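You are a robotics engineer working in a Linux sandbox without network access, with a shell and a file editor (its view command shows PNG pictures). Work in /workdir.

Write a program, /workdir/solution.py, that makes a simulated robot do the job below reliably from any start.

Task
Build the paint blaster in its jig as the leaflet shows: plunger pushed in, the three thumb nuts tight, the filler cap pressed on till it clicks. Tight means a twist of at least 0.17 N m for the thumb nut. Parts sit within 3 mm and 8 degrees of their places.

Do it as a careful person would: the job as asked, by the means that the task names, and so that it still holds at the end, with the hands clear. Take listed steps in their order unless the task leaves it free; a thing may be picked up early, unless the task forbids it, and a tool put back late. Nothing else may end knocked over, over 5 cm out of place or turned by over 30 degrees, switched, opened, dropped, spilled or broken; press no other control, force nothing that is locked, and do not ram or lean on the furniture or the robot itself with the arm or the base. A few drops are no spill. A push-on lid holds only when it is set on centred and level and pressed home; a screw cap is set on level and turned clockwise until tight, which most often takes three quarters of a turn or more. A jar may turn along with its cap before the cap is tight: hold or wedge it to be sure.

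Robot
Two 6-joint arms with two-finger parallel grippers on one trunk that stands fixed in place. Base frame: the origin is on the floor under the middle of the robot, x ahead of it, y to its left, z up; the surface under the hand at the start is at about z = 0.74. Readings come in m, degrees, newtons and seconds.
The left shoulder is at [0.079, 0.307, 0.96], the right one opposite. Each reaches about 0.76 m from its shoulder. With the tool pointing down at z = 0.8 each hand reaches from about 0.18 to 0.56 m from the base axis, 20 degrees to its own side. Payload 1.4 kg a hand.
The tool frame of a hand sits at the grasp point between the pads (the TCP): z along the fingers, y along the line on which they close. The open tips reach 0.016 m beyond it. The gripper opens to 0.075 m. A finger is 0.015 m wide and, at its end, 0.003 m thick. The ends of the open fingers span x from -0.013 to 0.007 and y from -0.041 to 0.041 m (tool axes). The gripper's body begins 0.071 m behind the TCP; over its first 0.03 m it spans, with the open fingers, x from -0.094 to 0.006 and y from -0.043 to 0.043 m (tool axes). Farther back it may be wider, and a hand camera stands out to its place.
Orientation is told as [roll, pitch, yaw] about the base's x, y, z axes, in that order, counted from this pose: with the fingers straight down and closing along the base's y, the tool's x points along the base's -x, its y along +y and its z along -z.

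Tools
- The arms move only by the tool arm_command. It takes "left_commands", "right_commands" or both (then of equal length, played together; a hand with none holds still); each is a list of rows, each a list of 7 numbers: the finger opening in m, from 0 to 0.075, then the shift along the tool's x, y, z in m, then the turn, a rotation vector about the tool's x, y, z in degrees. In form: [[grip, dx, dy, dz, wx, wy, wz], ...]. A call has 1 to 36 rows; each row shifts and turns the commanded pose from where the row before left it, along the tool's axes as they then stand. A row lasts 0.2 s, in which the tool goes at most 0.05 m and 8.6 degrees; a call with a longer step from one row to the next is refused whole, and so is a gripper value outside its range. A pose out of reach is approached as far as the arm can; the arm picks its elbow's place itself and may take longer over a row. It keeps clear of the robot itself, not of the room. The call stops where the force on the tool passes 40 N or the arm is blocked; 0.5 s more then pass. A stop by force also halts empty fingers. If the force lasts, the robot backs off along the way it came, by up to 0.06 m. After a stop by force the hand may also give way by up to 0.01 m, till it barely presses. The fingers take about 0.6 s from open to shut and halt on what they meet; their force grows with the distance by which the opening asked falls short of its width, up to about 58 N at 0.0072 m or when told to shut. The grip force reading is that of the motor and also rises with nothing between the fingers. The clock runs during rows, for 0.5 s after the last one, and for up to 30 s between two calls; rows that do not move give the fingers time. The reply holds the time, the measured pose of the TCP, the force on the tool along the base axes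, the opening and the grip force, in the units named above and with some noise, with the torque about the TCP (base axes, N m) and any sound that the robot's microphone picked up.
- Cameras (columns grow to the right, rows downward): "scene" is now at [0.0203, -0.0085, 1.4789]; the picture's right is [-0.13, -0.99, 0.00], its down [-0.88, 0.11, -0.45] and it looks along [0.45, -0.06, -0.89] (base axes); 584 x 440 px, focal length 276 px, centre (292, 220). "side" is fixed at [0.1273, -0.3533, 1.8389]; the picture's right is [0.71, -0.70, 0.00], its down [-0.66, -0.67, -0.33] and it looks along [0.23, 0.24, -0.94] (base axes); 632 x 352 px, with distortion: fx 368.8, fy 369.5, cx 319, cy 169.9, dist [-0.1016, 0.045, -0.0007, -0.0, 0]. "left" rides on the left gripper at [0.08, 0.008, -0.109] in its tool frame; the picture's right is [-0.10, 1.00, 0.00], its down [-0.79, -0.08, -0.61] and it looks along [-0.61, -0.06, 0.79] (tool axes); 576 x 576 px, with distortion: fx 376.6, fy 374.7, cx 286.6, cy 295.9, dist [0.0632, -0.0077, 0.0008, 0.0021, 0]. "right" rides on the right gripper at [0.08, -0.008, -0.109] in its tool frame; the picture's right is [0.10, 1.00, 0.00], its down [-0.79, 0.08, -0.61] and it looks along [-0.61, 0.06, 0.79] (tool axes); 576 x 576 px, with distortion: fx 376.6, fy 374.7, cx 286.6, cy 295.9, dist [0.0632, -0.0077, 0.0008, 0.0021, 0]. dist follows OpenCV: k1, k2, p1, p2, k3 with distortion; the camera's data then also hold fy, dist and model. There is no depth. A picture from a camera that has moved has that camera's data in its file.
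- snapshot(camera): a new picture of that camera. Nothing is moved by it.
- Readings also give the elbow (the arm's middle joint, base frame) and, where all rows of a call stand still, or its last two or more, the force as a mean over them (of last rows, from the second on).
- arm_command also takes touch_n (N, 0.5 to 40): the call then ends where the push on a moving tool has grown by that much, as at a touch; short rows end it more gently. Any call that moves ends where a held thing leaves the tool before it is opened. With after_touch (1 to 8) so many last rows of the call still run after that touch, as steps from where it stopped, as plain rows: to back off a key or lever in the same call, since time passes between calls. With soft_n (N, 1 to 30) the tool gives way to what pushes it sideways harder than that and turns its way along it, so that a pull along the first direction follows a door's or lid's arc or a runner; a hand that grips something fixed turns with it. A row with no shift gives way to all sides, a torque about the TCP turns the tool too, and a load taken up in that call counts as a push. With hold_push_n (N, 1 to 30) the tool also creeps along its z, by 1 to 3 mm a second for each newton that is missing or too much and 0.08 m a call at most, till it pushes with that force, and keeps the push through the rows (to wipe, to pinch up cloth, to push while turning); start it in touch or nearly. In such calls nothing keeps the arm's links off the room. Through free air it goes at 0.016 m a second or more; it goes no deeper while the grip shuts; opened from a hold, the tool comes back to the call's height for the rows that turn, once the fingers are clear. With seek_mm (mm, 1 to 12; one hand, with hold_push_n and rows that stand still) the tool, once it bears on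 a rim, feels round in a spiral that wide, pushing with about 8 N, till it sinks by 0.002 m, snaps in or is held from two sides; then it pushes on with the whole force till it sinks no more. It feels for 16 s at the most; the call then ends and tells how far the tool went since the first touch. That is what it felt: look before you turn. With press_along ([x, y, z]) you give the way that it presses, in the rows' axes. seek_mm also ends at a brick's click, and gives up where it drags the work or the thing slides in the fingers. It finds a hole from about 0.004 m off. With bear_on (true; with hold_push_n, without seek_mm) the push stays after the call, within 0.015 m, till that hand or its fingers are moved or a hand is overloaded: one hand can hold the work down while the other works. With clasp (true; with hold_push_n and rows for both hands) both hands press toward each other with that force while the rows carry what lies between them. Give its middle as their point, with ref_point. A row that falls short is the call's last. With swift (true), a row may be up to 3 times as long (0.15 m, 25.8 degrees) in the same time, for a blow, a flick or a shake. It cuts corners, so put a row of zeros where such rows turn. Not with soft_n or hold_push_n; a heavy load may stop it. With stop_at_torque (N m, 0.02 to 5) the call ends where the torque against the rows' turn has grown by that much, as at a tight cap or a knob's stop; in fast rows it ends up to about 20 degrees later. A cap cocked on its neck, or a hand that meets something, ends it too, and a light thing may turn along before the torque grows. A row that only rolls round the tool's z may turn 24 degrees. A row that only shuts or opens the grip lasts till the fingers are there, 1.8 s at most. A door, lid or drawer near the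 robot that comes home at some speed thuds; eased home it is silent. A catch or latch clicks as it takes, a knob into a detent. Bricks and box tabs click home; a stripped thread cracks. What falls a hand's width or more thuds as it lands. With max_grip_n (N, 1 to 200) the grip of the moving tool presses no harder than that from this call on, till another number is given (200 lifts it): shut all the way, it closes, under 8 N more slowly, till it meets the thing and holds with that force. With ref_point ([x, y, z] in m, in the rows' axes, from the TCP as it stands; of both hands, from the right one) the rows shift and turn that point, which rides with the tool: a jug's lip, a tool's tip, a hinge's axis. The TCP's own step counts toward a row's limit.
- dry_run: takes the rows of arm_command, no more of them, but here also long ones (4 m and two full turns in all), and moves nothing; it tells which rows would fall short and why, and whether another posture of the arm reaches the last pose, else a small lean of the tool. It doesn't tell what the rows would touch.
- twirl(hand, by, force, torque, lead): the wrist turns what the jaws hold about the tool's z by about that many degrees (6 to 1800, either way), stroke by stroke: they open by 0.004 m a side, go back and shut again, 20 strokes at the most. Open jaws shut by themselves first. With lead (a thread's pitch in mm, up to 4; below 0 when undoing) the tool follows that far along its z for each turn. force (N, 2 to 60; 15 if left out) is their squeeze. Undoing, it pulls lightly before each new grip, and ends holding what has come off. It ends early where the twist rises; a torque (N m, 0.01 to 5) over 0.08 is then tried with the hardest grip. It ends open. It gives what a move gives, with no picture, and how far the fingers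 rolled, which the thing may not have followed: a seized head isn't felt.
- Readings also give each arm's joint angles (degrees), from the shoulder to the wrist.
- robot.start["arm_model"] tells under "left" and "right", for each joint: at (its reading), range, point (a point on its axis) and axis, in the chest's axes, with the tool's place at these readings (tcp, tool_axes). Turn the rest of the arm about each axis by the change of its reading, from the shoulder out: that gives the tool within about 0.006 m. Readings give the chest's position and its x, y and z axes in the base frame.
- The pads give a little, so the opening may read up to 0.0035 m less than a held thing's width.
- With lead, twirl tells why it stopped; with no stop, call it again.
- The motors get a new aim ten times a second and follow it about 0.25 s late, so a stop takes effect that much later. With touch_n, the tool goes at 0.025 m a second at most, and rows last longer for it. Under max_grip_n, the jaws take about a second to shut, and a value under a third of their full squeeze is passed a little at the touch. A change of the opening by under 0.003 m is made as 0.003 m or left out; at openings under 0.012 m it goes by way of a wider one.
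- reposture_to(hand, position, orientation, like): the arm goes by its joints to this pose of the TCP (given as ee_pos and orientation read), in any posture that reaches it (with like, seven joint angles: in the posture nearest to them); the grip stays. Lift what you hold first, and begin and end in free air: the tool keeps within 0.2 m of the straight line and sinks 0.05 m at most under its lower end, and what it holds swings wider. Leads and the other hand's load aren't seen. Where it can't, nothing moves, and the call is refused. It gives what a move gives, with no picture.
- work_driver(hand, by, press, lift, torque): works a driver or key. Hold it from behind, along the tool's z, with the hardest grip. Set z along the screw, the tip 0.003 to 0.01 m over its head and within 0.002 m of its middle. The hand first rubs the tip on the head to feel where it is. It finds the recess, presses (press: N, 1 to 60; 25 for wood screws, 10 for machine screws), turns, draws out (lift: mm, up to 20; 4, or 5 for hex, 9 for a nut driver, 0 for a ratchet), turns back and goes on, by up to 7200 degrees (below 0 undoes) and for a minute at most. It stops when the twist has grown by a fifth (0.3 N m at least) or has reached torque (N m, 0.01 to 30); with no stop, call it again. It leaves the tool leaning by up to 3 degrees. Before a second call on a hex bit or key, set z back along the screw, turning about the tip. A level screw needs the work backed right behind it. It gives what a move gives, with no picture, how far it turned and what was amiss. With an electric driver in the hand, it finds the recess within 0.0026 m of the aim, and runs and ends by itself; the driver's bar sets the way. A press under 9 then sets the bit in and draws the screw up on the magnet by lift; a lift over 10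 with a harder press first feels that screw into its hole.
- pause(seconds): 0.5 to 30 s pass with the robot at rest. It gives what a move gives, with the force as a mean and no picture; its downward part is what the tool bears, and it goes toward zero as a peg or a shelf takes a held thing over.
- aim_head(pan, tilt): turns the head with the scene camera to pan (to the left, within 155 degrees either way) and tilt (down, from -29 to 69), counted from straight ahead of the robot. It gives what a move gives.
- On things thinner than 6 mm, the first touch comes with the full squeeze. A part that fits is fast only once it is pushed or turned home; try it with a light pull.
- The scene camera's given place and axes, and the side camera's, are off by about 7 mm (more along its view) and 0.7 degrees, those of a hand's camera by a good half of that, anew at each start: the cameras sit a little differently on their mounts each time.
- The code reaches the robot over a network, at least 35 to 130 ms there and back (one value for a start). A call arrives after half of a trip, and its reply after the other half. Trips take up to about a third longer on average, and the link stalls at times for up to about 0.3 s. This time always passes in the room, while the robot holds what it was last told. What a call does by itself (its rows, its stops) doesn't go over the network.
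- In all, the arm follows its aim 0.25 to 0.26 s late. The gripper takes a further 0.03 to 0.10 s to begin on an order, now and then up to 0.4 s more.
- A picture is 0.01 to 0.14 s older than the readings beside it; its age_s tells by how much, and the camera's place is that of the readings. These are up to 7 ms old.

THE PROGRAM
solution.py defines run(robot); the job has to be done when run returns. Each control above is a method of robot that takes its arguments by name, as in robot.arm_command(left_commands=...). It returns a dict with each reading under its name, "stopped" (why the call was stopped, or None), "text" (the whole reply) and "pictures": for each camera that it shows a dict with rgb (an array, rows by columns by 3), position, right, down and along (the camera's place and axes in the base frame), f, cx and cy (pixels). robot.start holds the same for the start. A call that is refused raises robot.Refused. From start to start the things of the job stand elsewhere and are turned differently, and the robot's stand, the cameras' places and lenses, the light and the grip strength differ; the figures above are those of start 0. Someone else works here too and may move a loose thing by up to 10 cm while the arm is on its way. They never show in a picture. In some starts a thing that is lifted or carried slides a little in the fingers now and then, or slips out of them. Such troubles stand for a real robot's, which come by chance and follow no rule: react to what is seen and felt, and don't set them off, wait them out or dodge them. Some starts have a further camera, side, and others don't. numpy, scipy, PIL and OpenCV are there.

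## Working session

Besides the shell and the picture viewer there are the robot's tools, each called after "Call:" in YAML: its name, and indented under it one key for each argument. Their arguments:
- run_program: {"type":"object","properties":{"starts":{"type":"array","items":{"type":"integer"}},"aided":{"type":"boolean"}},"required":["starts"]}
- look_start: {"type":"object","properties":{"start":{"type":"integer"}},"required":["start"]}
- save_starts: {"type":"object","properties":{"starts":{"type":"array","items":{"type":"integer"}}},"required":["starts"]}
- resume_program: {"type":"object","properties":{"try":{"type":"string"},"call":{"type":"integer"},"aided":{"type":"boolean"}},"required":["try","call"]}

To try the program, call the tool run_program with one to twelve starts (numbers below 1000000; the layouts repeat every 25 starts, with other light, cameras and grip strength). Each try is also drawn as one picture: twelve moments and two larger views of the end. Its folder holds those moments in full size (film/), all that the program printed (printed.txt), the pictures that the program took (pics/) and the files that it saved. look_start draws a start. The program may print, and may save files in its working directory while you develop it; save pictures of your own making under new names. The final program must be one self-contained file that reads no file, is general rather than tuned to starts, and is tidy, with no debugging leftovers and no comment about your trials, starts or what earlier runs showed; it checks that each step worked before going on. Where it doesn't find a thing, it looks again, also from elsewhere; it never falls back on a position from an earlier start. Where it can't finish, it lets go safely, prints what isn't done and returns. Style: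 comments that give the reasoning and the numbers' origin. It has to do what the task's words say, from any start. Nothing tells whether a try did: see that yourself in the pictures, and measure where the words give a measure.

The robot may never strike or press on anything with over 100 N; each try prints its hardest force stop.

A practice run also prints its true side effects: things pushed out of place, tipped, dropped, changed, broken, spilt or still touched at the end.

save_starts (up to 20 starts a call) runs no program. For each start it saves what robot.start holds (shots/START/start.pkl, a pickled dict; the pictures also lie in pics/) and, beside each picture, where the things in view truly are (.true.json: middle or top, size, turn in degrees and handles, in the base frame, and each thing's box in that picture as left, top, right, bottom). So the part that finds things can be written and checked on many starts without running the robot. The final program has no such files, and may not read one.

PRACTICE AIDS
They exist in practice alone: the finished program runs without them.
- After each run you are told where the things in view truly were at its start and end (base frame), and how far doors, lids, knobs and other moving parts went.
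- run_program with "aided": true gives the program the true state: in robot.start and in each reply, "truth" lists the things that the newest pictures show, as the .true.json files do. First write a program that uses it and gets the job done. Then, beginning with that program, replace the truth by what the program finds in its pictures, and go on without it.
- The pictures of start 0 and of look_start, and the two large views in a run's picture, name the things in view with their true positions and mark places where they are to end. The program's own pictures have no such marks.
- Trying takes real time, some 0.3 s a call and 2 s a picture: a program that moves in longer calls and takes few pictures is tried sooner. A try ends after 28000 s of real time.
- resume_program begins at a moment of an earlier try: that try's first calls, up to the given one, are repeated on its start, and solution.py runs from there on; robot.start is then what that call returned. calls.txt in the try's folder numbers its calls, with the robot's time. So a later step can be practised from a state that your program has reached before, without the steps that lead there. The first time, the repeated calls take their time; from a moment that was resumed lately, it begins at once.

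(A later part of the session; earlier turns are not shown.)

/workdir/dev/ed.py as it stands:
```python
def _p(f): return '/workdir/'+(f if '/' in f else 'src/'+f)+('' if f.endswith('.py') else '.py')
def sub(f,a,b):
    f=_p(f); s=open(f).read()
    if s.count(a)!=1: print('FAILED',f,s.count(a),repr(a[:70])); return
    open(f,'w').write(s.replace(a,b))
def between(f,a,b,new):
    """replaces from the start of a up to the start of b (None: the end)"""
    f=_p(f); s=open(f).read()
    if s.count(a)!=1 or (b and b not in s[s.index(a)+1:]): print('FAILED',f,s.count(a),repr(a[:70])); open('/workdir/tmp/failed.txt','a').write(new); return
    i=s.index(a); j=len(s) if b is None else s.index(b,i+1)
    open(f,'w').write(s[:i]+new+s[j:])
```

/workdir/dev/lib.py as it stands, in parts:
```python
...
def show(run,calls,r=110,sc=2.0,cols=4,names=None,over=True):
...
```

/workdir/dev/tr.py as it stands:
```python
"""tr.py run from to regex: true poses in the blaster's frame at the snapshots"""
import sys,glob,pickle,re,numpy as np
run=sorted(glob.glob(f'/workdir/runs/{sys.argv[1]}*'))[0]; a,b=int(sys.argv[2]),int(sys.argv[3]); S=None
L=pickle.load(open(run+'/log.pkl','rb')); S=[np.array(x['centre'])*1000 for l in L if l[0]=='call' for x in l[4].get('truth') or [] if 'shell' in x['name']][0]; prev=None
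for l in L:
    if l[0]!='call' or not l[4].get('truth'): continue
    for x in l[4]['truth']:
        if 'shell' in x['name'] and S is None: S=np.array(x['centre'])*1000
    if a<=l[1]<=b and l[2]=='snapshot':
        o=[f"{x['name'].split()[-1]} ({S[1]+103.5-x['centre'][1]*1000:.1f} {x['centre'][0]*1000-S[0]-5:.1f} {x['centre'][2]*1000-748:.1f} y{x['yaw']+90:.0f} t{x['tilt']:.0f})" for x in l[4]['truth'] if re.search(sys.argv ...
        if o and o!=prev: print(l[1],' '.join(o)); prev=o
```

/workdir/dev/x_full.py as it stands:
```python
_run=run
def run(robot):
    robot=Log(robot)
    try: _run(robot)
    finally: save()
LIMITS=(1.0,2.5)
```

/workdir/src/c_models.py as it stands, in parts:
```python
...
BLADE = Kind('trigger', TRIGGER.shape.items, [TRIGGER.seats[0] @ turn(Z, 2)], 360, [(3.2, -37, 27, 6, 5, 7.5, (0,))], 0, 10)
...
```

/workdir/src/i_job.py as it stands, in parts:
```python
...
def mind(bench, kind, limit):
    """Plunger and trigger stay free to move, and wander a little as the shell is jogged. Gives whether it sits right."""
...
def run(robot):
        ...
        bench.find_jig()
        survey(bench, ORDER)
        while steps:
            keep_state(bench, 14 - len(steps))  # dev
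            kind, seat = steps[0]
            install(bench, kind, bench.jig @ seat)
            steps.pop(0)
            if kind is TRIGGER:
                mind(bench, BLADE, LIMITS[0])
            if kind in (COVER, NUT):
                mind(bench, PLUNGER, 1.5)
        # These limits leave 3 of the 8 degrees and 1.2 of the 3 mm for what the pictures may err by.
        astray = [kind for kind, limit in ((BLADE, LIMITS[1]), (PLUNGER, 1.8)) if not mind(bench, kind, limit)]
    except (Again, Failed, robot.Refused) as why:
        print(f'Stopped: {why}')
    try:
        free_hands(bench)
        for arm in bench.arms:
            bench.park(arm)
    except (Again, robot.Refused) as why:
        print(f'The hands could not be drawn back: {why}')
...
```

```bash
cd /workdir; cat src/c_models.py; cat src/e_bench.py
```

```text
# ---------------------------------------------------------------------------------------------
# The things. Their sizes are measured from close pictures of the kit and of the grippers.
# ---------------------------------------------------------------------------------------------
TABLE = 740.0       # the world's z is counted so that the table is here; each arm is calibrated to it
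BOARD = 8.0         # thickness of the jig's board
AXIS = 17.0         # height above the board of the axis that the inner parts share


def painted(paint, *solids):
    return [(solid, paint) for solid in solids]


def rod(y, z, profile, n=16):
    """Round solid along x; the profile lists (radius, x)."""
    return along_x(lathe(y, z, profile, n))


def hole(x, y, r, z):
    return post(x, y, r, z - 1, z + 0.1, 12)


# The blaster's frame: x toward the muzzle, y toward the tank, z up from the board, and the origin
# at the lower rear corner of the body.
BODY = [(3.9, 0), (214.2, 0), (220, 5.8), (220, 64.7), (214.9, 69.8), (11.9, 69.8), (0, 57.9), (0, 3.9)]
HANDLE = [(4, -0.2), (-13.3, -74.4), (-8.4, -80.1), (19.7, -80.1), (26.9, -73.6), (43.6, -0.2)]
STUDS = [(16.8, 54.1), (206.2, 34.1), (8.8, -66.2)]


def jig_items(teal):
    """The board with its pegs, and the shell of these solids with its studs."""
    pegs = [(6, -86.7), (90, -7), (185.1, -6.7), (-6.6, 29.8), (40, 76.2), (185.1, 76.3), (226.5, 35.7)]
    return (painted('teal', *teal) + painted('black', *[post(x, y, 5.6, 0, 5, 12) for x, y in pegs])
            + painted('metal', *[post(x, y, 3.1, 31.5, 44, 12) for x, y in STUDS])
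            + painted('wood', box(-30, 270, -98.3, 133.2, -BOARD, 0)))


def shell_solids():
    solids = [prism(BODY, 0, 2.9), prism(HANDLE, 0, 2.9), post(57.9, 13.5, 7.2, 2.9, 11)]
    solids += walls(BODY, 2.9, 2.9, 16, [(0, 0, 48.9, 66.9, 10.4), (2, 1, 15.2, 26.7, 12),
                                         (2, 1, 45.3, 58.5, 10.9), (4, 0, 97.7, 80.2, 8.8)])
    solids += walls(HANDLE, 2.9, 2.9, 16) + [post(89, y, 2.3, 2.9, 20.5, 12) for y in (19.9, 49.9)]
    solids += [post(x, y, 4.5, 2.9, 31.5) for x, y in STUDS]
    # Pockets: middle, opening, turn, height of the floor and of the rim.
    for x, y, dx, dy, yaw, floor, rim in ((152.1, 20.9, 80.1, 28, 0, 3.1, 9), (147.1, 52, 73.8, 15.6, 0, 8.9, 12.3),
                                          (201.3, 52, 19.6, 17.7, 0, 7.6, 10.4), (37.9, 30, 21.6, 12.7, 0, 10.5, 16.1),
                                          (16.9, -31.3, 21.6, 41.7, -13, 3.1, 9.6)):
        solids += pocket(x, y, dx, dy, 2.9, rim, 3.3, yaw)
        solids.append(apply(flat(x, y, 0, yaw), box(-dx / 2, dx / 2, -dy / 2, dy / 2, 1, floor)))
    return solids


JIG = Shape(jig_items(shell_solids()) + painted('metal', post(57.9, 13.5, 1.8, 11, 27, 8)), 2.5)
# The leaflet leans back by 30 degrees; its frame is at the middle of its foot, x away from the reader.
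LEAFLET = Shape(painted('white', apply(turn(Y, 30), box(0, 3, -210, 210, 0, 303))), 8)
# The corners of the table top; the jig is screwed to it.
TOP = np.array([(-520, -190), (775, 460)])
# The plate that the arms stand on, in the base frame. Going by its own readings, the robot also keeps
# its hands 16 mm off the plate's lower edge.
PLATE = Shape(painted('black', box(-100, 160, -450, 450, 800, 895)), 12), np.eye(4)
KEEP_OUT = Shape(painted('black', box(-100, 176, -450, 450, 800, 850)), 12), np.eye(4)

# A finger in the tool frame: z, far edge (the near edge is x = 6), inner and outer face from the pad.
FINGER = [(16, -4.9, 0, 2.8), (4, -15.9, 0, 4.9), (-8, -26.7, 0.55, 6.8), (-22, -39.3, 1.4, 11.9),
          (-36, -52.6, 2.1, 18.5), (-54, -85, 2.1, 27), (-68, -100, 2.1, 27)]


@functools.cache
def hand_shape(opening, pieces='fingers roots body wrist'):
    """The gripper at that opening in whole mm, or some pieces of it."""
    solids = {'fingers': [], 'roots': [], 'body': [box(-96, 6, -52, 52, -96, -65)],
              'wrist': [apply(shift(87, 0, -119) @ turn(Y, -37.6), box(-13, 13, -22, 22, -13, 13)),
                        box(-14, 85, -14, 14, -122, -110), post(-44, 0, 32, -130, -96, 8),
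                        post(-44, 0, 85, -210, -130, 8)]}
    for s in (1, -1):
        rings = np.array([[(x, s * (opening / 2 + y), z) for x, y in ((far, a), (6, a), (6, b), (far, b))]
                          for z, far, a, b in FINGER])
        for k in range(len(rings) - 1):
            solids['fingers' if k < 4 else 'roots'].append(rings[k:k + 2])
    return Shape(painted('finger', *[s for name in pieces.split() for s in solids[name]]),
                 4 if 'wrist' in pieces else 2)


class Kind:
    """A kind of part, in a frame that has z = 0 under it and its axes as in the blaster.

    seats: its places in the blaster. period: the turn after which it looks the same (0: round).
    grips: (x, y, direction of closing or None for any, width, height of the finger tips, height at
    which the pads should bear, shifts allowed along the pads). rim: how high it sits if it misses
    its seat. squeeze: the grip in N. lies: its pose on a level top.
    """

    def __init__(self, name, items, seats, period, grips, rim, squeeze=25, rough=False, lies=np.eye(4)):
        self.name, self.seats, self.period, self.grips = name, seats, period, grips
        self.rim, self.squeeze, self.lies = rim, squeeze, lies
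        self.shape = Shape(items, 1.5 if np.ptp(np.vstack([s[0] for s, _ in items]), axis=0).max() < 120 else 3, rough)
        # The portion in the first paint is what shows as a patch: its middle, and its size, long side first.
        self.paint = items[0][1]
        V = np.vstack([s.reshape(-1, 3) for s, paint in items if paint == self.paint])
        self.patch, self.size = (V.min(0) + V.max(0)) / 2, np.r_[np.sort(np.ptp(V, axis=0)[:2])[::-1], np.ptp(V[:, 2])]


def rounded_box(a, b, h, r):
    c = np.radians([90 * k + 30 * j for k in range(4) for j in range(4)])
    corner = np.repeat([(1, 1), (-1, 1), (-1, -1), (1, -1)], 4, 0) * (a - r, b - r)
    return np.array([np.c_[corner + r * max(np.cos(t), 0.01) * np.c_[np.cos(c), np.sin(c)],
                           np.full(16, (r if k < 4 else h - r) + r * np.sin(t))]
                     for k, t in enumerate(np.radians([-90, -60, -30, 0, 0, 30, 60, 90]))])


def spool(paint, half, flange, side, r):
    """A tube between two square flanges."""
    return painted(paint, rod(0, side, [(r, flange - half), (r, half - flange)], 20),
                   *[box(x, x + flange, -side, side, 0, 2 * side) for x in (-half, half - flange)])


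def tank_items():
    # The body is a super-ellipsoid: a little fuller than an ellipsoid, seen from the side.
    t = np.radians(np.linspace(-82, 82, 12))
    body = lathe(0, 0, np.c_[np.cos(t) ** 0.72, np.sign(t) * np.abs(np.sin(t)) ** 0.72], 28)
    neck = apply(shift(-11.3, 0, 18) @ turn(Z, 90), rod(0, 0, [(7.9, -32.5), (7.9, -20)]))
    return painted('pink', body * (48, 25.9, 18.3) + (0, 0, 18), post(15.6, 0, 7.9, 18, 42), neck,
                   *[box(-22.4, -0.2, y, y + 3.7, 7.3, 28.7) for y in (-36.2, -28.5)])


CHAMBER = Kind('air chamber', painted('blue', rounded_box(10.85, 21, 25.8, 4.5)), [flat(16.9, -31.3, 3, -13)], 180,
               [(0, 0, 0, 22, 14.5, 19, (0, -6, 6)), (0, 0, 90, 42, 14.5, 19, (0,))], 6.6)
VALVE = Kind('valve block',
             painted('purple', prism([(-15.1, -21.1), (-11.2, -25), (14.9, -25), (14.9, 25), (-11.2, 25),
                                      (-15.1, 21.1)], 0.7, 24.1))
             + painted('hole', hole(0, -15, 2.8, 24.1), hole(0, 15, 2.8, 24.1))
             + painted('metal', *[rod(y, 13.7, [(2.9, 14.9), (2.9, 19.4)], 12) for y in (-15, 15)]),
             [flat(89, 34.9, 3, 0)], 360, [(0, 0, 0, 30, 12, 18, (0,)), (0, 0, 90, 50, 14.5, 19, (0,))], 17.5)
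CYLINDER = Kind('pump cylinder',
                spool('white', 40, 5.2, 14, 12.2) + painted('hole', rod(0, 14, [(5.5, 39), (5.5, 40.1)])),
                [flat(152.1, 20.9, 3, 0)], 360, [(0, 0, 90, 24.4, 11, 14, (0, -10, 10, -22, 22))], 6)
PLUNGER = Kind('plunger', painted('yellow', box(31.2, 48, -11, 11, 0, 22))
               + painted('rod', rod(0, 11, [(3.8, -48), (4.8, -47), (4.8, 31.2)])),
               [flat(197.5, 20.9, AXIS - 11, 0)], 360,
               [(39.6, 0, 90, 22, 5, 13, (0,)), (39.6, 0, 90, 22, 13, 17.5, (0,)),
                (-5, 0, 90, 9.6, 7.5, 11, (0, -18, -33, 18))], 4, 40,
               lies=shift(z=8.5) @ turn(Y, -4.5) @ shift(z=-11))
KNOB = Shape(PLUNGER.shape.items[:1], 1)
NOZZLE = Kind('nozzle', painted('orange', box(-22.5, -3.1, -9, 9, 0, 18), rod(0, 9, [(5.7, -3.1), (5.7, 8.2)]),
                                rod(0, 9, [(8.8, 8.2), (8.8, 15.2), (4.6, 22.5)])),
              [flat(214.1, 52, 8, 0)], 360,
              [(0, 0, 0, 45, 4.5, 9, (0,)), (-12.8, 0, 90, 18, 8.5, 13, (0, -5, 5))], 2.5)
BARREL = Kind('barrel', spool('metal', 37, 4.8, 8, 6.1), [flat(147.1, 52, 9, 0)], 180,
              [(0, 0, 90, 12.2, 5.4, 8.5, (0, -10, 10))], 3.3)
TUBES = CYLINDER, BARREL
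SPRING = Kind('spring', painted('metal', rod(0, 6.5, [(6.7, -11), (6.7, 11)])), [flat(37.9, 30, 10.5, 0)], 180,
              [(0, 0, 0, 22, 6.3, 9, (0,)), (0, 0, 90, 13, 3, 6.5, (0,))], 5.6, 15, rough=True)
TRIGGER = Kind('trigger',
               painted('red', post(0, 0, 8.2, 0.4, 11.6),
                       *[prism(o, 0.4, 11.6) for o in ([(-5, 0), (5.7, 0), (3.1, 22), (-4.7, 22)],
                                                       [(-6, 0), (-6.1, -27.8), (1.7, -25.9), (6.8, 0)],
                                                       [(-6.1, -27.8), (1.9, -38.9), (7.7, -41), (1.7, -25.9)])])
               + painted('hole', hole(0, 0, 2.4, 11.6)),
               [flat(57.9, 13.5, 11, 0)], 360,
               [(0, 0, 0, 16.4, 4.5, 8, (0, -2.5, 2.5)), (3.5, -9.5, 97, 64, 3.5, 7.5, (0,))], 16)
# On its pin, the trigger is free to swing 3 degrees toward its spring and 12 away, so it is kept on the
# safe side. For that it is taken by the end of its blade, which the cover leaves free.
BLADE = Kind('trigger', TRIGGER.shape.items, [TRIGGER.seats[0] @ turn(Z, 2)], 360, [(3.2, -37, 27, 6, 5, 7.5, (0,))], 0, 10)
TANK = Kind('tank', tank_items(), [flat(100.3, 98.8, 0, 0)], 360,
            [(9, 0, 90, 49.5, 16.5, 18.5, (0, -4, 4, -8, 8)), (15.6, 0, None, 15.8, 37, 39.5, (0,))], 8, 40)
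COVER = Kind('cover', painted('teal', prism(BODY, 0, 15.8), prism(HANDLE, 0, 15.8))
             + painted('yellow', box(48.6, 143.5, 24.4, 37.6, 15.8, 25.4))
             + painted('hole', *[hole(x, y, 3.5, 15.8) for x, y in STUDS])
             + painted('white', *[box(x, x + 4.1, 13.4, 59, 15, 16.1) for x in (157.7, 166.7, 175.7)]),
             [flat(0, 0, 16.5, 0)], 360, [(90, 31, 90, 15, 17.5, 22, (0, -12, 12))], 15, 55)
# Once the cover hides the shell's inside, the cameras go by this model of the two.
SHUT = Shape(jig_items([prism(BODY, 0, 32.3), prism(HANDLE, 0, 32.3)])
             + [(apply(COVER.seats[0], solid), paint) for solid, paint in COVER.shape.items[2:]], 2.5)
NUT = Kind('thumb nut', painted('black', post(0, 0, 11.7, 0.3, 10.6, 24)) + painted('hole', hole(0, 0, 3.3, 10.6)),
           [flat(x, y, 32, 0) for x, y in STUDS], 0, [(0, 0, None, 23.4, 2.5, 7, (0,))], 12)
CAP = Kind('filler cap', painted('yellow', post(0, 0, 11.3, 0.6, 11.3, 24)), [TANK.seats[0] @ shift(15.6, 0, 34)], 0,
           [(0, 0, None, 23, 4.5, 8, (0,))], 8, 40)
# A wooden rest for the plunger and the spring, which has to stay where it is.
REST_TOP = 5.0
REST = Kind('plunger rest', painted('wood', box(-62, 62, -32, 32, 0, REST_TOP), box(31, 39, 6, 26, REST_TOP, 11),
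                                    *pocket(0, -18, 23, 14, REST_TOP, 9, 2.5)), [], 360, [], 0)
# The leaflet's order, steps 2 to 10.
ORDER = [CHAMBER, VALVE, CYLINDER, PLUNGER, NOZZLE, BARREL, SPRING, TRIGGER, TANK, COVER, NUT, NUT, NUT, CAP]
# ---------------------------------------------------------------------------------------------
# The bench: what stands where, how the hands get about, and how the jig calibrates them.
# ---------------------------------------------------------------------------------------------
class Failed(Exception):
    """A step that couldn't be done."""


class Part:
    """A part at the pose T. It lies flat on that level; with None, its height and tilt have to be seen, too."""

    def __init__(self, kind, T, level=TABLE):
        self.kind, self.level, self.score, self.seated = kind, level, 0.0, False
        self.put(T)

    def put(self, T):
        B = T @ inv(self.kind.lies)
        self.T = T if self.level is None else flat(*B[:2, 3], self.level, yaw_of(B)) @ self.kind.lies

    @property
    def merit(self):
        """A grey outline may also fit a piece of something else, as the barrel's does the plunger's rod."""
        return self.score - 0.12 * (self.kind.paint == 'metal')

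    @property
    def body(self):
        return self.kind.shape, self.T

    @property
    def middle(self):
        return apply(self.T, self.kind.shape.middle)


def clearance(body, others):
    """About the least distance in mm from a body to the others as it is lowered to its pose."""
    shape, T = body
    middle = apply(T, shape.middle)
    return min([other.room(apply(inv(B) @ T, shape.skin)) for other, B in others
                if np.linalg.norm((apply(B, other.middle) - middle)[:2]) < shape.radius + other.radius + MARGINS[-1]],
               default=MARGINS[-1])


def floor(P, bodies):
    """The height of what lies under each of the points."""
    roofs = [shape.roof_at(apply(inv(T), P))[:, MARGINS.index(0)] + T[2, 3] for shape, T in bodies]
    return np.maximum(np.max(roofs, axis=0), TABLE)


def lowest(bodies):
    return min(apply(T, shape.verts)[:, 2].min() for shape, T in bodies)


class Bench:
    def __init__(self, robot):
        self.robot = robot
        self.arms = [Arm(robot, 'left'), Arm(robot, 'right')]
        self.jig = self.leaflet = None
        self.landmark = JIG
        self.parts = []
        # What has come to nothing: how often each grasp missed, and the parts that had to be sought again.
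        self.misses, self.doubted = collections.Counter(), []

    def bodies(self, but=None):
        """All that is known to lie on the table."""
        return [(JIG, self.jig)] + [p.body for p in self.parts if p is not but]

    @property
    def stands(self):
        """What a loose part may have come to lie on."""
        return [(JIG, self.jig)] + [p.body for p in self.parts if p.seated or p.kind is REST]

    def on_rest(self, P):
        """Whether any of the points is over the plunger rest, or within 3 mm of it."""
        return any((np.abs(apply(inv(rest.T), P)[..., :2]) < REST.size[:2] / 2 + 3).all(-1).any()
                   for rest in self.loose(REST))

    def on_jig(self, kind, T):
        return np.mean(floor(apply(T, kind.shape.skin), [(JIG, self.jig)]) > TABLE + 1) > 0.1

    def level(self, kind, T):
        """The level that a loose part at T lies on; None if it may be propped on some edge."""
        if self.on_jig(kind, T):
            return None
        if kind is REST or not self.on_rest(apply(T, kind.shape.skin)):
            return TABLE
        return TABLE + REST_TOP * self.on_rest(apply(T, kind.shape.middle)) if kind.shape.radius < 20 else None

    def loose(self, kind):
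        return [p for p in self.parts if p.kind is kind and not p.seated]

    def fitted(self, kind):
        return next(p for p in self.parts if p.kind is kind and p.seated)

    @property
    def furniture(self):
        return [PLATE, self.leaflet] if self.leaflet else [PLATE]

    def room(self, arm, T, opening, but=None):
        """The room round the hand at T. The leaflet and the robot's plate are known 9 mm less well than the parts."""
        hand = hand_shape(round(opening))
        read = shift(*arm.foot) @ forward(arm.joints(T))
        return min(clearance((hand, T), self.bodies(but)), clearance((hand, T), self.furniture) - 9,
                   clearance((hand, read), [KEEP_OUT]) - 2)

    def space(self, part, T):
        """The room round a part that lies on the table at T."""
        corners = apply(inv(self.jig) @ T, part.kind.shape.verts)[:, :2]
        return min(clearance((part.kind.shape, T), self.bodies(but=part) + [self.leaflet]),
                   (corners - TOP[0]).min(), (TOP[1] - corners).min())

    def travel(self, arm, goal):
        """Up, across by the joints and down."""
        def carried(T):
            return [(hand_shape(round(arm.width)), T)] + ([(arm.load.kind.shape, T @ arm.held)] if arm.load else [])

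        def raised(T):
            return shift(z=max(0.0, CRUISE - lowest(carried(T)))) @ T

        def across(*stops):
            q = [arm.joints(T) for T in stops]
            q = np.vstack([np.linspace(a, b, int(np.abs(b - a).max() / 5) + 2) for a, b in zip(q, q[1:])])
            return [raised(arm.placed(shift(*arm.foot) @ forward(v), arm.errors)) for v in q]

        up, over = raised(arm.tool), raised(goal)
        # Where the leaflet or the robot's plate is in the way, the hand goes by way of mid-air.
        ways = [[up, over]] + [[up] + [arm.facing(arm.bearing(T[:3, 3]), out, 930) for T in (up, over)] + [over]
                               for out in (380, 300)]
        for stops in ways:
            path = across(*stops)
            room = [min(clearance(b, self.furniture + [KEEP_OUT]) for b in carried(T)) for T in path]
            if min(room) >= min(18, room[0], room[-1]):
                break
        arm.move(*[leg for leg, far in ((up, gap(arm.tool, up)[0] > 1), (path, True),
                                        (goal, gap(goal, over)[0] > 1)) if far])

    def park(self, arm):
        """Folded and swung outward, the arm is clear of the other one and of the head's view."""
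        goal = arm.facing(45 * arm.side, 235, 980)
        if gap(arm.tool, goal)[0] > 40:
            self.travel(arm, goal)

    def nearest(self, p):
        return self.arms[int(p[1] < 0)]

    def make_way(self, arm):
        self.park(self.arms[arm is self.arms[0]])

    def find_jig(self):
        """The shell is one of the large teal patches in the head's view."""
        for pan, tilt in ((None, None), (0, 55), (20, 60), (-20, 60)):
            if tilt:
                self.robot.aim_head(pan=pan, tilt=tilt)
            pic = Picture(self.robot.snapshot(camera='scene')['pictures']['scene'])
            fits = []
            for px in patches(hued(pic, 'teal', np.ones(pic.size[::-1], bool)))[:4]:
                # The muzzle points to the right, and the shell's middle of area is at (93, 20).
                T = flat(*pic.on_level(px.mean(0), TABLE + BOARD + 8)[0, :2], TABLE + BOARD, -90) @ shift(-93, -20)
                fits += search(pic, JIG, T, 45, np.arange(-15, 16, 3), count=2)
            best = max(fits, key=lambda f: f.score, default=None)
            if best and best.score > 0.28:
                self.jig = flat(*best.T[:2, 3], TABLE + BOARD, yaw_of(best.T))
                # The leaflet stands somewhere behind the jig and faces the robot.
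                fits = search(pic, LEAFLET, self.jig @ flat(105, 275, -BOARD, 90), 240, np.arange(-30, 31, 2), count=6)
                self.leaflet = LEAFLET, max(fits, key=lambda f: f.score).T
                return
        raise Failed('the jig is not in sight')

    def hand_in(self, arm, pic, pieces='fingers roots body'):
        return hand_shape(round(arm.width), pieces), pic.cam @ inv(arm.seat())

    def fix_camera(self, arm, pic):
        """Learns where the camera sits on the hand from the outline of the fingers."""
        shape, T = self.hand_in(arm, pic, 'fingers')
        spread = arm.spread(arm.seat)
        fit = Fit(pic, shape, T, 2 * spread + spread_of(0.3, 0.05), 24 if spread.max() > 1.5 else 3.5,
                  [self.hand_in(arm, pic, 'roots body')], pic.cam)
        if fit.score > 0.6:
            # The model of the fingers is good to some tenths of a mm, however often they are seen.
            cover = np.linalg.inv(fit.info + np.diag(spread_of(20, 3) ** -2.0)) * 4 + np.diag(spread_of(0.3, 0.05) ** 2)
            arm.learn(arm.seat, inv(fit.T) @ pic.cam, cover)
            pic.cam = arm.camera(arm.errors)
        return fit

    def look(self, arm):
        """A picture from the hand's camera, with its pose as well known as can be."""
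        pic = arm.snapshot()
        if not arm.load and arm.width > 40:
            self.fix_camera(arm, pic)
        pic.fixed = self.fix(arm, pic)
        pic.hand = self.hand_in(arm, pic)
        return pic

    def fix(self, arm, pic):
        """Learns from the jig where the camera truly is. Gives False if the jig doesn't show well."""
        others = [self.hand_in(arm, pic)]
        others += [p.body for p in self.parts if p.seated and (p.kind is not COVER or self.landmark is JIG)]
        if arm.load:
            others.append((arm.load.kind.shape, arm.tool @ arm.held))
        spread = arm.spread(arm.camera)
        reach = pic.f[0] * np.linalg.norm(spread[3:]) + pic.scale(self.jig[:3, 3]) * np.linalg.norm(spread[:3])
        spread = 2 * spread + spread_of(3, 0.7)

        def refined(T, reach):
            return Fit(pic, self.landmark, T, spread, reach, others, pic.cam, most=900)

        fit = refined(self.jig, min(6 + 1.5 * reach, 24))
        if fit.length < 300:
            return False
        if fit.score < 0.5:
            guesses = search(pic, self.landmark, self.jig, 70 if reach > 20 else 20, np.arange(-9, 10, 3), others, 3)
            fit = max([fit] + [refined(g.T, 16) for g in guesses], key=lambda f: f.score)
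        if fit.score < 0.36:
            return False
        cover = np.linalg.inv(fit.info + np.diag(spread_of(50, 8) ** -2.0)) * 4
        # A short piece of outline may fit in the wrong place, so it is believed only if it brings little news.
        fixed = arm.learn(arm.camera, self.jig @ inv(fit.T) @ pic.cam, cover, fit.length / 80)
        pic.cam = arm.camera(arm.errors)
        return fixed

    def aloft(self, arm, T):
        """Whether the open hand can get to T and is clear of everything there."""
        return arm.slack(T) > 3 and lowest([(hand_shape(round(WIDE)), T)]) > CRUISE and self.room(arm, T, WIDE) >= 13

    def look_from(self, arm, T):
        self.make_way(arm)
        arm.opening = WIDE
        with contextlib.suppress(Again):
            self.travel(arm, T)
            return self.look(arm)
        return None

    def visit(self, arm, p, distance, angle=0, leans=(0, 15, 30, 45)):
        """A picture of p from that far and about that many degrees to the side; None if there's no such view."""
        for lean, more in itertools.product(leans, (0, -20, 20, -40, 40, -70, 70)):
            T = tool_at((0, 0, 0), arm.bearing(p) + angle + more, lean)
            # The fingers begin 33 degrees off the tool's axis; the free half's middle is at 18.
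            eye = arm.seat()[:3, 3] + distance * apply(turn(Y, -18), Z)
            T = shift(*p - apply(T, eye)) @ T
            if self.aloft(arm, T) and (pic := self.look_from(arm, T)):
                return pic
        return None
```

```bash
cd /workdir/dev; ./R <<'E'
from ed import *
sub('i_job','mind(bench, BLADE, LIMITS[0])','mind(bench, BLADE, 2.5)')
sub('i_job','(BLADE, LIMITS[1])','(BLADE, 6.5)')
sub('i_job','# These limits leave 3 of the 8 degrees and 1.2 of the 3 mm for what the pictures may err by.',"# Of the 3 mm and of the 8 + 2 degrees that the trigger has on its loose side, these limits leave\n        # 1.2 mm and 3.5 degrees for what the pictures may err by.")
E
sed -i '/^LIMITS/d' x_full.py; cat x_full.py; W=220 ./P 031_start153 140 200; cat lib.py | sed -n 1,80p
```

```text
_run=run
def run(robot):
    robot=Log(robot)
    try: _run(robot)
    finally: save()
141 RESULT pump cylinder 0.48 0.99 [ 0.06 -0.02  0.21  0.61 -0.3   0.15] True
144 SIDE pump cylinder 0.38 [0 0 0.1 0 -0.1 0.7] [0 0 0 0 0 0] True
146 SIDE pump cylinder 0.44 [0.1 0 0.1 0.1 -0.1 0.5] [0 0 0 0 0 0] True
146 nudge plunger (210, 60, 0) 30.59 0.00
148 take plunger 22 0.65 [-2.6 -1.8 0.4 -0.1 0.4 0.1]
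150 take plunger 0 0.61 [1 0.2 -0.9 0.1 -0.2 0.2]
151 at [1.5 4.5 -3.7 -0.6 0 -0.2]
152 at [-1.4 0.3 -0.5 0.1 -0.1 0.1]
158 FOUND [('plunger', [693, 440, 748], (0.43), False), ('plunger', [698, 442, 748], (0.43), False), ('plunger', [694, 437, 748], (0.43), False), ('plunger', [699, 439, 748], (0.44), True)] MISSING []
158 nudge plunger (240, 60, -50) 77.50 52.79
160 take plunger 22 0.35 [5.5 0.8 -0.2 -0.3 -0.4 -2.2]
162 take plunger 0 0.29 [-1.7 -1.9 0.6 -0.3 -0.9 1.2]
162 AGAIN plunger the plunger is not where it was
169 FOUND [('plunger', [699, 439, 748], (0.37), False), ('plunger', [700, 439, 748], (0.37), False), ('plunger', [698, 441, 748], (0.37), False)] MISSING ['plunger']
171 FOUND [('plunger', [699, 439, 748], (0.4), False), ('plunger', [700, 439, 748], (0.4), False), ('plunger', [698, 442, 748], (0.41), False)] MISSING ['plunger']
173 FOUND [('plunger', [699, 439, 748], (0.42), True), ('plunger', [700, 439, 748], (0.42), False), ('plunger', [698, 442, 748], (0.42), False)] MISSING []
173 nudge plunger (240, 60, -50) 77.82 52.79
175 take plunger 22 0.32 [5.3 0.3 0.6 -0.3 -0.4 -1.6]
177 take plunger 0 0.26 [-0.1 -0.6 0.5 0 -0.1 -1.3]
177 AGAIN plunger the plunger is not where it was
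184 FOUND [('plunger', [699, 438, 748], (0.29), False), ('plunger', [699, 438, 748], (0.29), False), ('plunger', [699, 441, 748], (0.29), False)] MISSING ['plunger']
186 FOUND [('plunger', [702, 437, 748], (0.38), False), ('plunger', [699, 438, 748], (0.37), False), ('plunger', [699, 438, 748], (0.37), False)] MISSING ['plunger']
188 FOUND [('plunger', [702, 437, 748], (0.38), True), ('plunger', [699, 438, 748], (0.38), False), ('plunger', [699, 438, 748], (0.38), False)] MISSING []
188 nudge plunger (210, 30, -50) 78.62 52.79
190 take plunger 22 0.31 [6.6 3.9 0.6 -0.3 -0.2 -6.8]
192 take plunger 0 0.29 [-0.3 -1.9 0.2 -0.3 -0.9 1.5]
192 AGAIN plunger the plunger is not where it was
199 FOUND [('plunger', [699, 438, 748], (0.24), False), ('plunger', [700, 438, 748], (0.24), False), ('plunger', [696, 441, 748], (0.24), False)] MISSING ['plunger']
import glob,json,pickle,sys,time
for _f in sorted(glob.glob('/workdir/src/[a-y]_*.py')): exec(compile(open(_f).read(),_f,'exec'))
said=[]
def say(*a): said.append(a)
def note(*a): pass
def small(T): return untwist(T)*[1,1,1,57.3,57.3,57.3]
np.set_printoptions(precision=2,suppress=True,linewidth=170)
Picture.call=0
def loadpic(f):
    p=json.load(open(f.replace('.png','.json'))); p['rgb']=cv2.imread(f)[:,:,::-1].copy(); return Picture(p)
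def draw(pic,px,col=(0,0,255),sc=3,im=None,gam=0.7):
    if im is None: im=cv2.resize((255*(pic.rgb[:,:,::-1]/255.)**gam).astype(np.uint8),None,fx=sc,fy=sc,interpolation=cv2.INTER_CUBIC)
    for p in px: cv2.circle(im,tuple((((p+0.5)*sc-0.5)*16).round().astype(int).tolist()),12,col,-1,cv2.LINE_AA,4)
    return im
def crop(pic,c,r,sc,px=(),gam=0.7,flip=True):
    M=np.array([[sc,0,(r-c[0])*sc],[0,sc,(r-c[1])*sc]],float); n=int(2*r*sc)
    im=cv2.warpAffine((255*(pic.rgb[:,:,::-1]/255.)**gam).astype(np.uint8),M,(n,n),flags=cv2.INTER_CUBIC)
    for k,q in enumerate(px):
        for p in q: cv2.circle(im,tuple(((M@np.r_[p,1])*16).round().astype(int).tolist()),11,[(0,0,255),(0,255,0),(255,0,0),(255,0,255)][k%4],-1,cv2.LINE_AA,4)
    return im[::-1,::-1].copy() if flip else im
def tile(ims,cols,f='/workdir/tmp/a.png'):
    h=max(i.shape[0] for i in ims); w=max(i.shape[1] for i in ims)
    ims=[cv2.copyMakeBorder(i,0,h-i.shape[0],0,w-i.shape[1],0) for i in ims]
    while len(ims)%cols: ims.append(np.zeros_like(ims[0]))
    cv2.imwrite(f,np.vstack([np.hstack(ims[i:i+cols]) for i in range(0,len(ims),cols)]))
def rp(prm): return ' '.join(f'{k}={v:.1f}' for k,v in prm.items())
def reading(r,h):
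    return pose(Rotation.from_euler('xyz',r[h+'_orientation'],degrees=True).as_matrix()@np.diag([-1,1,-1]),np.array(r[h+'_ee_pos'])*1000)
def bundle2(fn,prm,free,views,Ts,sig,pri=2.0,step=2.0,rough=False):
    """views: dict(pic, g(group), arg, up, keep, mask); Ts: {group: [T, T0, weights]}"""
    m=len(free); G_=list(Ts); N=m+6*len(G_); H=np.zeros((N,N)); b=np.zeros(N); res=[]; cache={}
    for j,g in enumerate(G_):
        ix=np.arange(m+6*j,m+6*j+6); T,T0,pw=Ts[g]; H[ix,ix]+=np.r_[[.02]*3,[20]*3]+pw; b[ix]-=pw*untwist(inv(T0)@T)
    for v in views:
        arg=v.get('arg',()); 
        if arg not in cache:
            sh=Shape(fn(prm,*arg),step,rough); dV=[]
            for k in free:
                q=dict(prm); q[k]+=0.05; dV.append((np.vstack([s.reshape(-1,3) for s,_ in fn(q,*arg)])-sh.verts)/0.05)
            cache[arg]=sh,np.array(dV).reshape(m,len(sh.verts),3)
        sh,dV=cache[arg]; j=G_.index(v['g']); ix=np.r_[:m,m+6*j:m+6*j+6]; T=Ts[v['g']][0]; pic=v['pic']
        e=Edges(pic,sh,T,v.get('others',()),most=2000)
        if v.get('keep'): e.only(v['keep'](sh.points[e.index]))
        if v.get('outline'): e.only(e.outline)
        if v.get('mask') is not None:
            px=pic.pixels(apply(T,sh.points[e.index])).round().astype(int); e.only(~v['mask'][px[:,1],px[:,0]])
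        i=e.index; v['px']=pic.pixels(apply(T,sh.points[i]))
        if len(i)==0: res.append((0,0)); continue
        o,w,G=e.match(T,sig); q=w.mean(); w=w*e.weight; P=sh.points[i]
        f=sh.frac[i][None,:,None]; dP=dV[:,sh.ends[i,0]]*(1-f)+dV[:,sh.ends[i,1]]*f
        J=np.c_[(dP*G).sum(2).T,G,np.cross(P,G)]
        H[np.ix_(ix,ix)]+=J.T@(J*w[:,None]); b[ix]+=J.T@(w*o); res.append((np.sqrt((w*o*o).sum()/max(w.sum(),1e-9)),q))
    H[np.arange(m),np.arange(m)]+=4/pri**2
    d=np.linalg.solve(H,b)
    for k,x in zip(free,d): prm[k]+=x
    for j,g in enumerate(G_): Ts[g][0]=Ts[g][0]@twist(d[m+6*j:m+6*j+6])
    return np.array(res)
MOUNT={h:pose(square_up(np.array([[s*.0965,.9953,0],[-.7870,s*.0763,-.6122],[-.6093,s*.059,.7907]]).T),(80,-8*s,-109.4)) for h,s in (('left',-1),('right',1))}
def outline(pic,sh,T,others=()): return pic.pixels(apply(T,sh.points[Edges(pic,sh,T,others,2000).index]))
@functools.cache
def runlog(run): return pickle.load(open(f'/workdir/runs/{run}/log.pkl','rb'))
def runpic(run,n,cam=None):
    calls=[l[1] for l in runlog(run) if l[0]=='call' and l[2]=='snapshot']
    fs=sorted(glob.glob(f'/workdir/runs/{run}/pics/*.png'),key=lambda f:int(f.split('/')[-1].split('_')[0]))
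    p=loadpic(fs[len(fs)-len(calls)+calls.index(n)])
    if cam is not None: p.cam=cam
    return p
def label(im,t): cv2.putText(im,str(t),(4,16),0,0.5,(0,0,0),3); cv2.putText(im,str(t),(4,16),0,0.5,(255,255,255),1); return im
def whole(pic,px=(),sc=0.6,flip=True): return crop(pic,pic.size/2,pic.size[0]/2,sc,px,flip=flip)
class _R: pass
def survey_of(run):
    from truth import start,truth
    s=int(run.split('start')[1])%25; L=runlog(run); r=_R(); r.start=start(s); b=Bench(r)
    _,_,_,b.jig,lf=[l for l in L if l[2]=='jig'][0]; b.leaflet=LEAFLET,lf; pics=[]
    for a in b.arms:
        a.told_seat=None
        _,_,_,_,a.errors,a.doubt=[l for l in L if l[2]=='errors' and l[3]==a.name][0]
        for l in L:
            if l[2]=='view' and l[3]==a.name:
                p=runpic(run,l[4]); a.read=l[5]; a.told_seat=inv(a.read)@p.told
```

```bash
cd /workdir/dev; ./R <<'E'
from lib import *
show('031_start153',[160,162,175,177],names=['plunger'])
E
```

```text
(no output)
```

View /workdir/tmp/a.png

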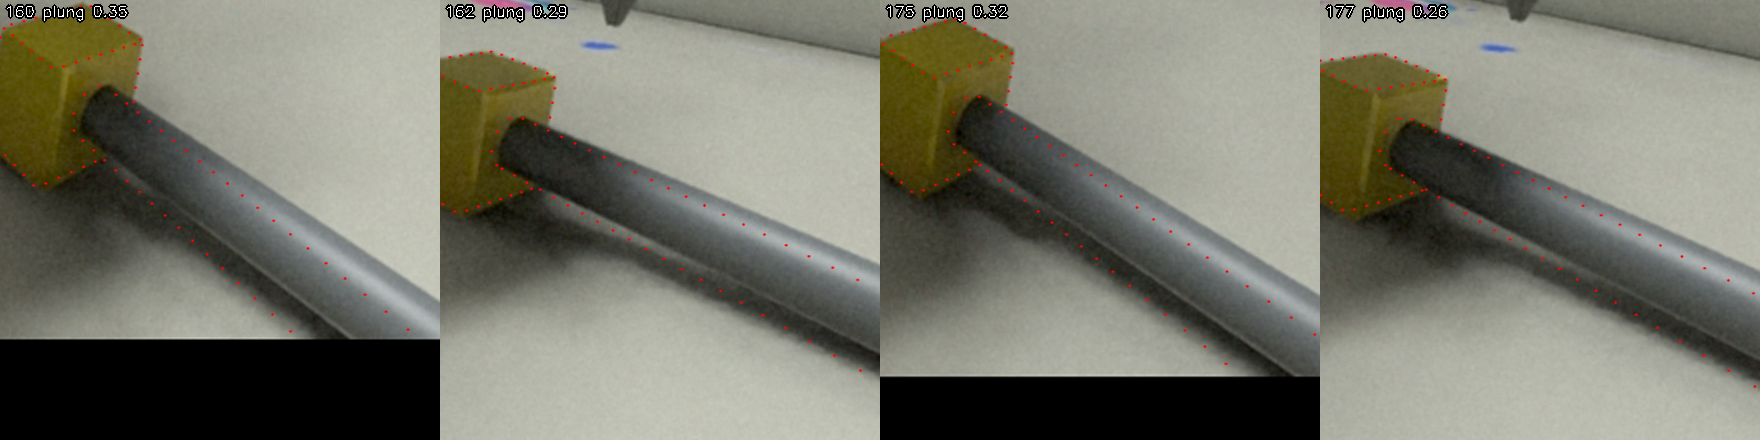

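```bash
cd /workdir/dev; sed -n 80,140p lib.py; cat refind.py; python tr.py 031_start153 140 180 plunger
```

```text
                p=runpic(run,l[4]); a.read=l[5]; a.told_seat=inv(a.read)@p.told
                p.cam=l[8] if l[9] else a.camera(a.errors*np.r_[np.ones(15),np.zeros(6)]); p.hand=b.hand_in(a,p); p.call=l[4]; pics.append(p)
    t=truth(s); S=[x for x in t if 'shell' in x['name']][0]['centre']
    M=b.jig@inv(flat(S[0]*1000,S[1]*1000,748,-90)@shift(-103.5,5,0))
    return b,pics,[(x['name'],apply(M,np.array(x['centre'])*1000),x['yaw']+yaw_of(M),x['tilt']) for x in t]
def RUN(r): return sorted(glob.glob(f'/workdir/runs/{r}*'))[0].split('/')[-1]
def show(run,calls,r=110,sc=2.0,cols=4,names=None,over=True):
    run=RUN(run); K={k.name:k.shape for k in ORDER+[REST]}; K['jig']=JIG; ims=[]
    for c in calls:
        pic=runpic(run,c); F={}
        for l in runlog(run):
            if l[2]=='fit' and l[3]==c and (names is None or l[4] in names): F[l[4]]=l
        px=[]; mid=pic.size/2
        for n,l in F.items():
            pic.cam=l[5]; px.append(outline(pic,K[n],l[7])[::2])
            if n!='jig': mid=pic.pixels(apply(l[7],K[n].middle))
        if r>=288: mid=pic.size/2
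        ims.append(label(crop(pic,mid,r,sc,px if over else ()),f"{c} "+' '.join(f'{n[:5]} {l[8]:.2f}' for n,l in F.items())))
    tile(ims,min(cols,len(ims)))
def edgeview(pic,sh,T,others=(),c=None,r=288,sc=1.6,gam=0.6,most=1500):
    e=Edges(pic,sh,T,others,most); o,s,_=e.match(T,1.0); px=e.lay(T)[0]
    return crop(pic,pic.size/2 if c is None else c,r,sc,[px[s<0.3],px[s>=0.3]],gam=gam),np.average(s,weights=e.weight)
def lastfit(run,c,name): return [l for l in runlog(run) if l[2]=='fit' and l[3]==c and l[4]==name][-1]
def context(run,c):
    """picture with the camera as predicted before the jig fix, and the bodies that hide the jig"""
    L=runlog(run); K={k.name:k for k in ORDER+[REST]}
    f=[l for l in L if l[2]=='fit' and l[3]==c]; pic=runpic(run,c,f[0][5]); st=[l for l in L if l[2]=='state' and l[1]<c]
    name=[l for l in L if l[0]=='call' and l[1]==c][0][3]['camera']
    w=[l for l in L if l[0]=='call' and l[1]<c and name+'_gripper_width' in l[4]][-1][4][name+'_gripper_width']*1000
    seat=MOUNT[name]; others=[]
    if st:
        a=st[-1][4]['arms'][name=='right']; seat=a['told_seat']@twist(a['errors'][SEAT])
        others=[(K[n].shape,T) for n,T,_,s in st[-1][4]['parts'] if s]
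    pic.hand=hand_shape(round(w),'fingers roots body'),pic.cam@inv(seat); pic.seat=seat; pic.width=w
    p=[l for l in f if l[4]!='jig']
    if p: others.append((K[p[-1][4]].shape,pic.cam@inv(p[-1][5])@p[-1][7]))
    return pic,[pic.hand]+others,f
from lib import *
import lib
lib.find_bore=lambda *a:None
K={k.name:k for k in ORDER+[REST]}
def bench_at(run,c):
    L=runlog(run); st=[l for l in L if l[2]=='state' and l[1]<c][-1][4]
    b=Bench.__new__(Bench); b.jig=st['jig']; b.leaflet=LEAFLET,st['leaf']; b.parts=[]; b.doubted=[]; b.misses=collections.Counter()
    for n,T,sc,se in st['parts']:
        p=Part(K[n],T,None); p.seated=se; p.score=sc; b.parts.append(p)
    for p in b.parts:
        if not p.seated: p.level=b.level(p.kind,p.T)
    return b
def pic_at(run,c):
    pic,others,f=context(run,c); cam=f[-1][5]
    pic.hand=pic.hand[0],cam@inv(pic.cam)@pic.hand[1]; pic.cam=cam; pic.call=c; return pic
def snaps(run,a,b): return [l[1] for l in runlog(run) if l[0]=='call' and l[2]=='snapshot' and l[3]['camera']!='scene' and a<=l[1]<=b]
def true_at(run,c,name):
    return [x for l in runlog(run) if l[0]=='call' and l[1]<=c for x in l[4].get('truth') or [] if name in x['name']][-1]
141 plunger (-229.5 245.0 1.0 y199 t4)
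148 plunger (-229.5 245.0 1.0 y199 t4) rest (-245.5 120.0 -3.0 y0 t0)
156 plunger (-213.5 218.0 1.0 y185 t4) rest (-245.5 120.0 -3.0 y0 t0)
```

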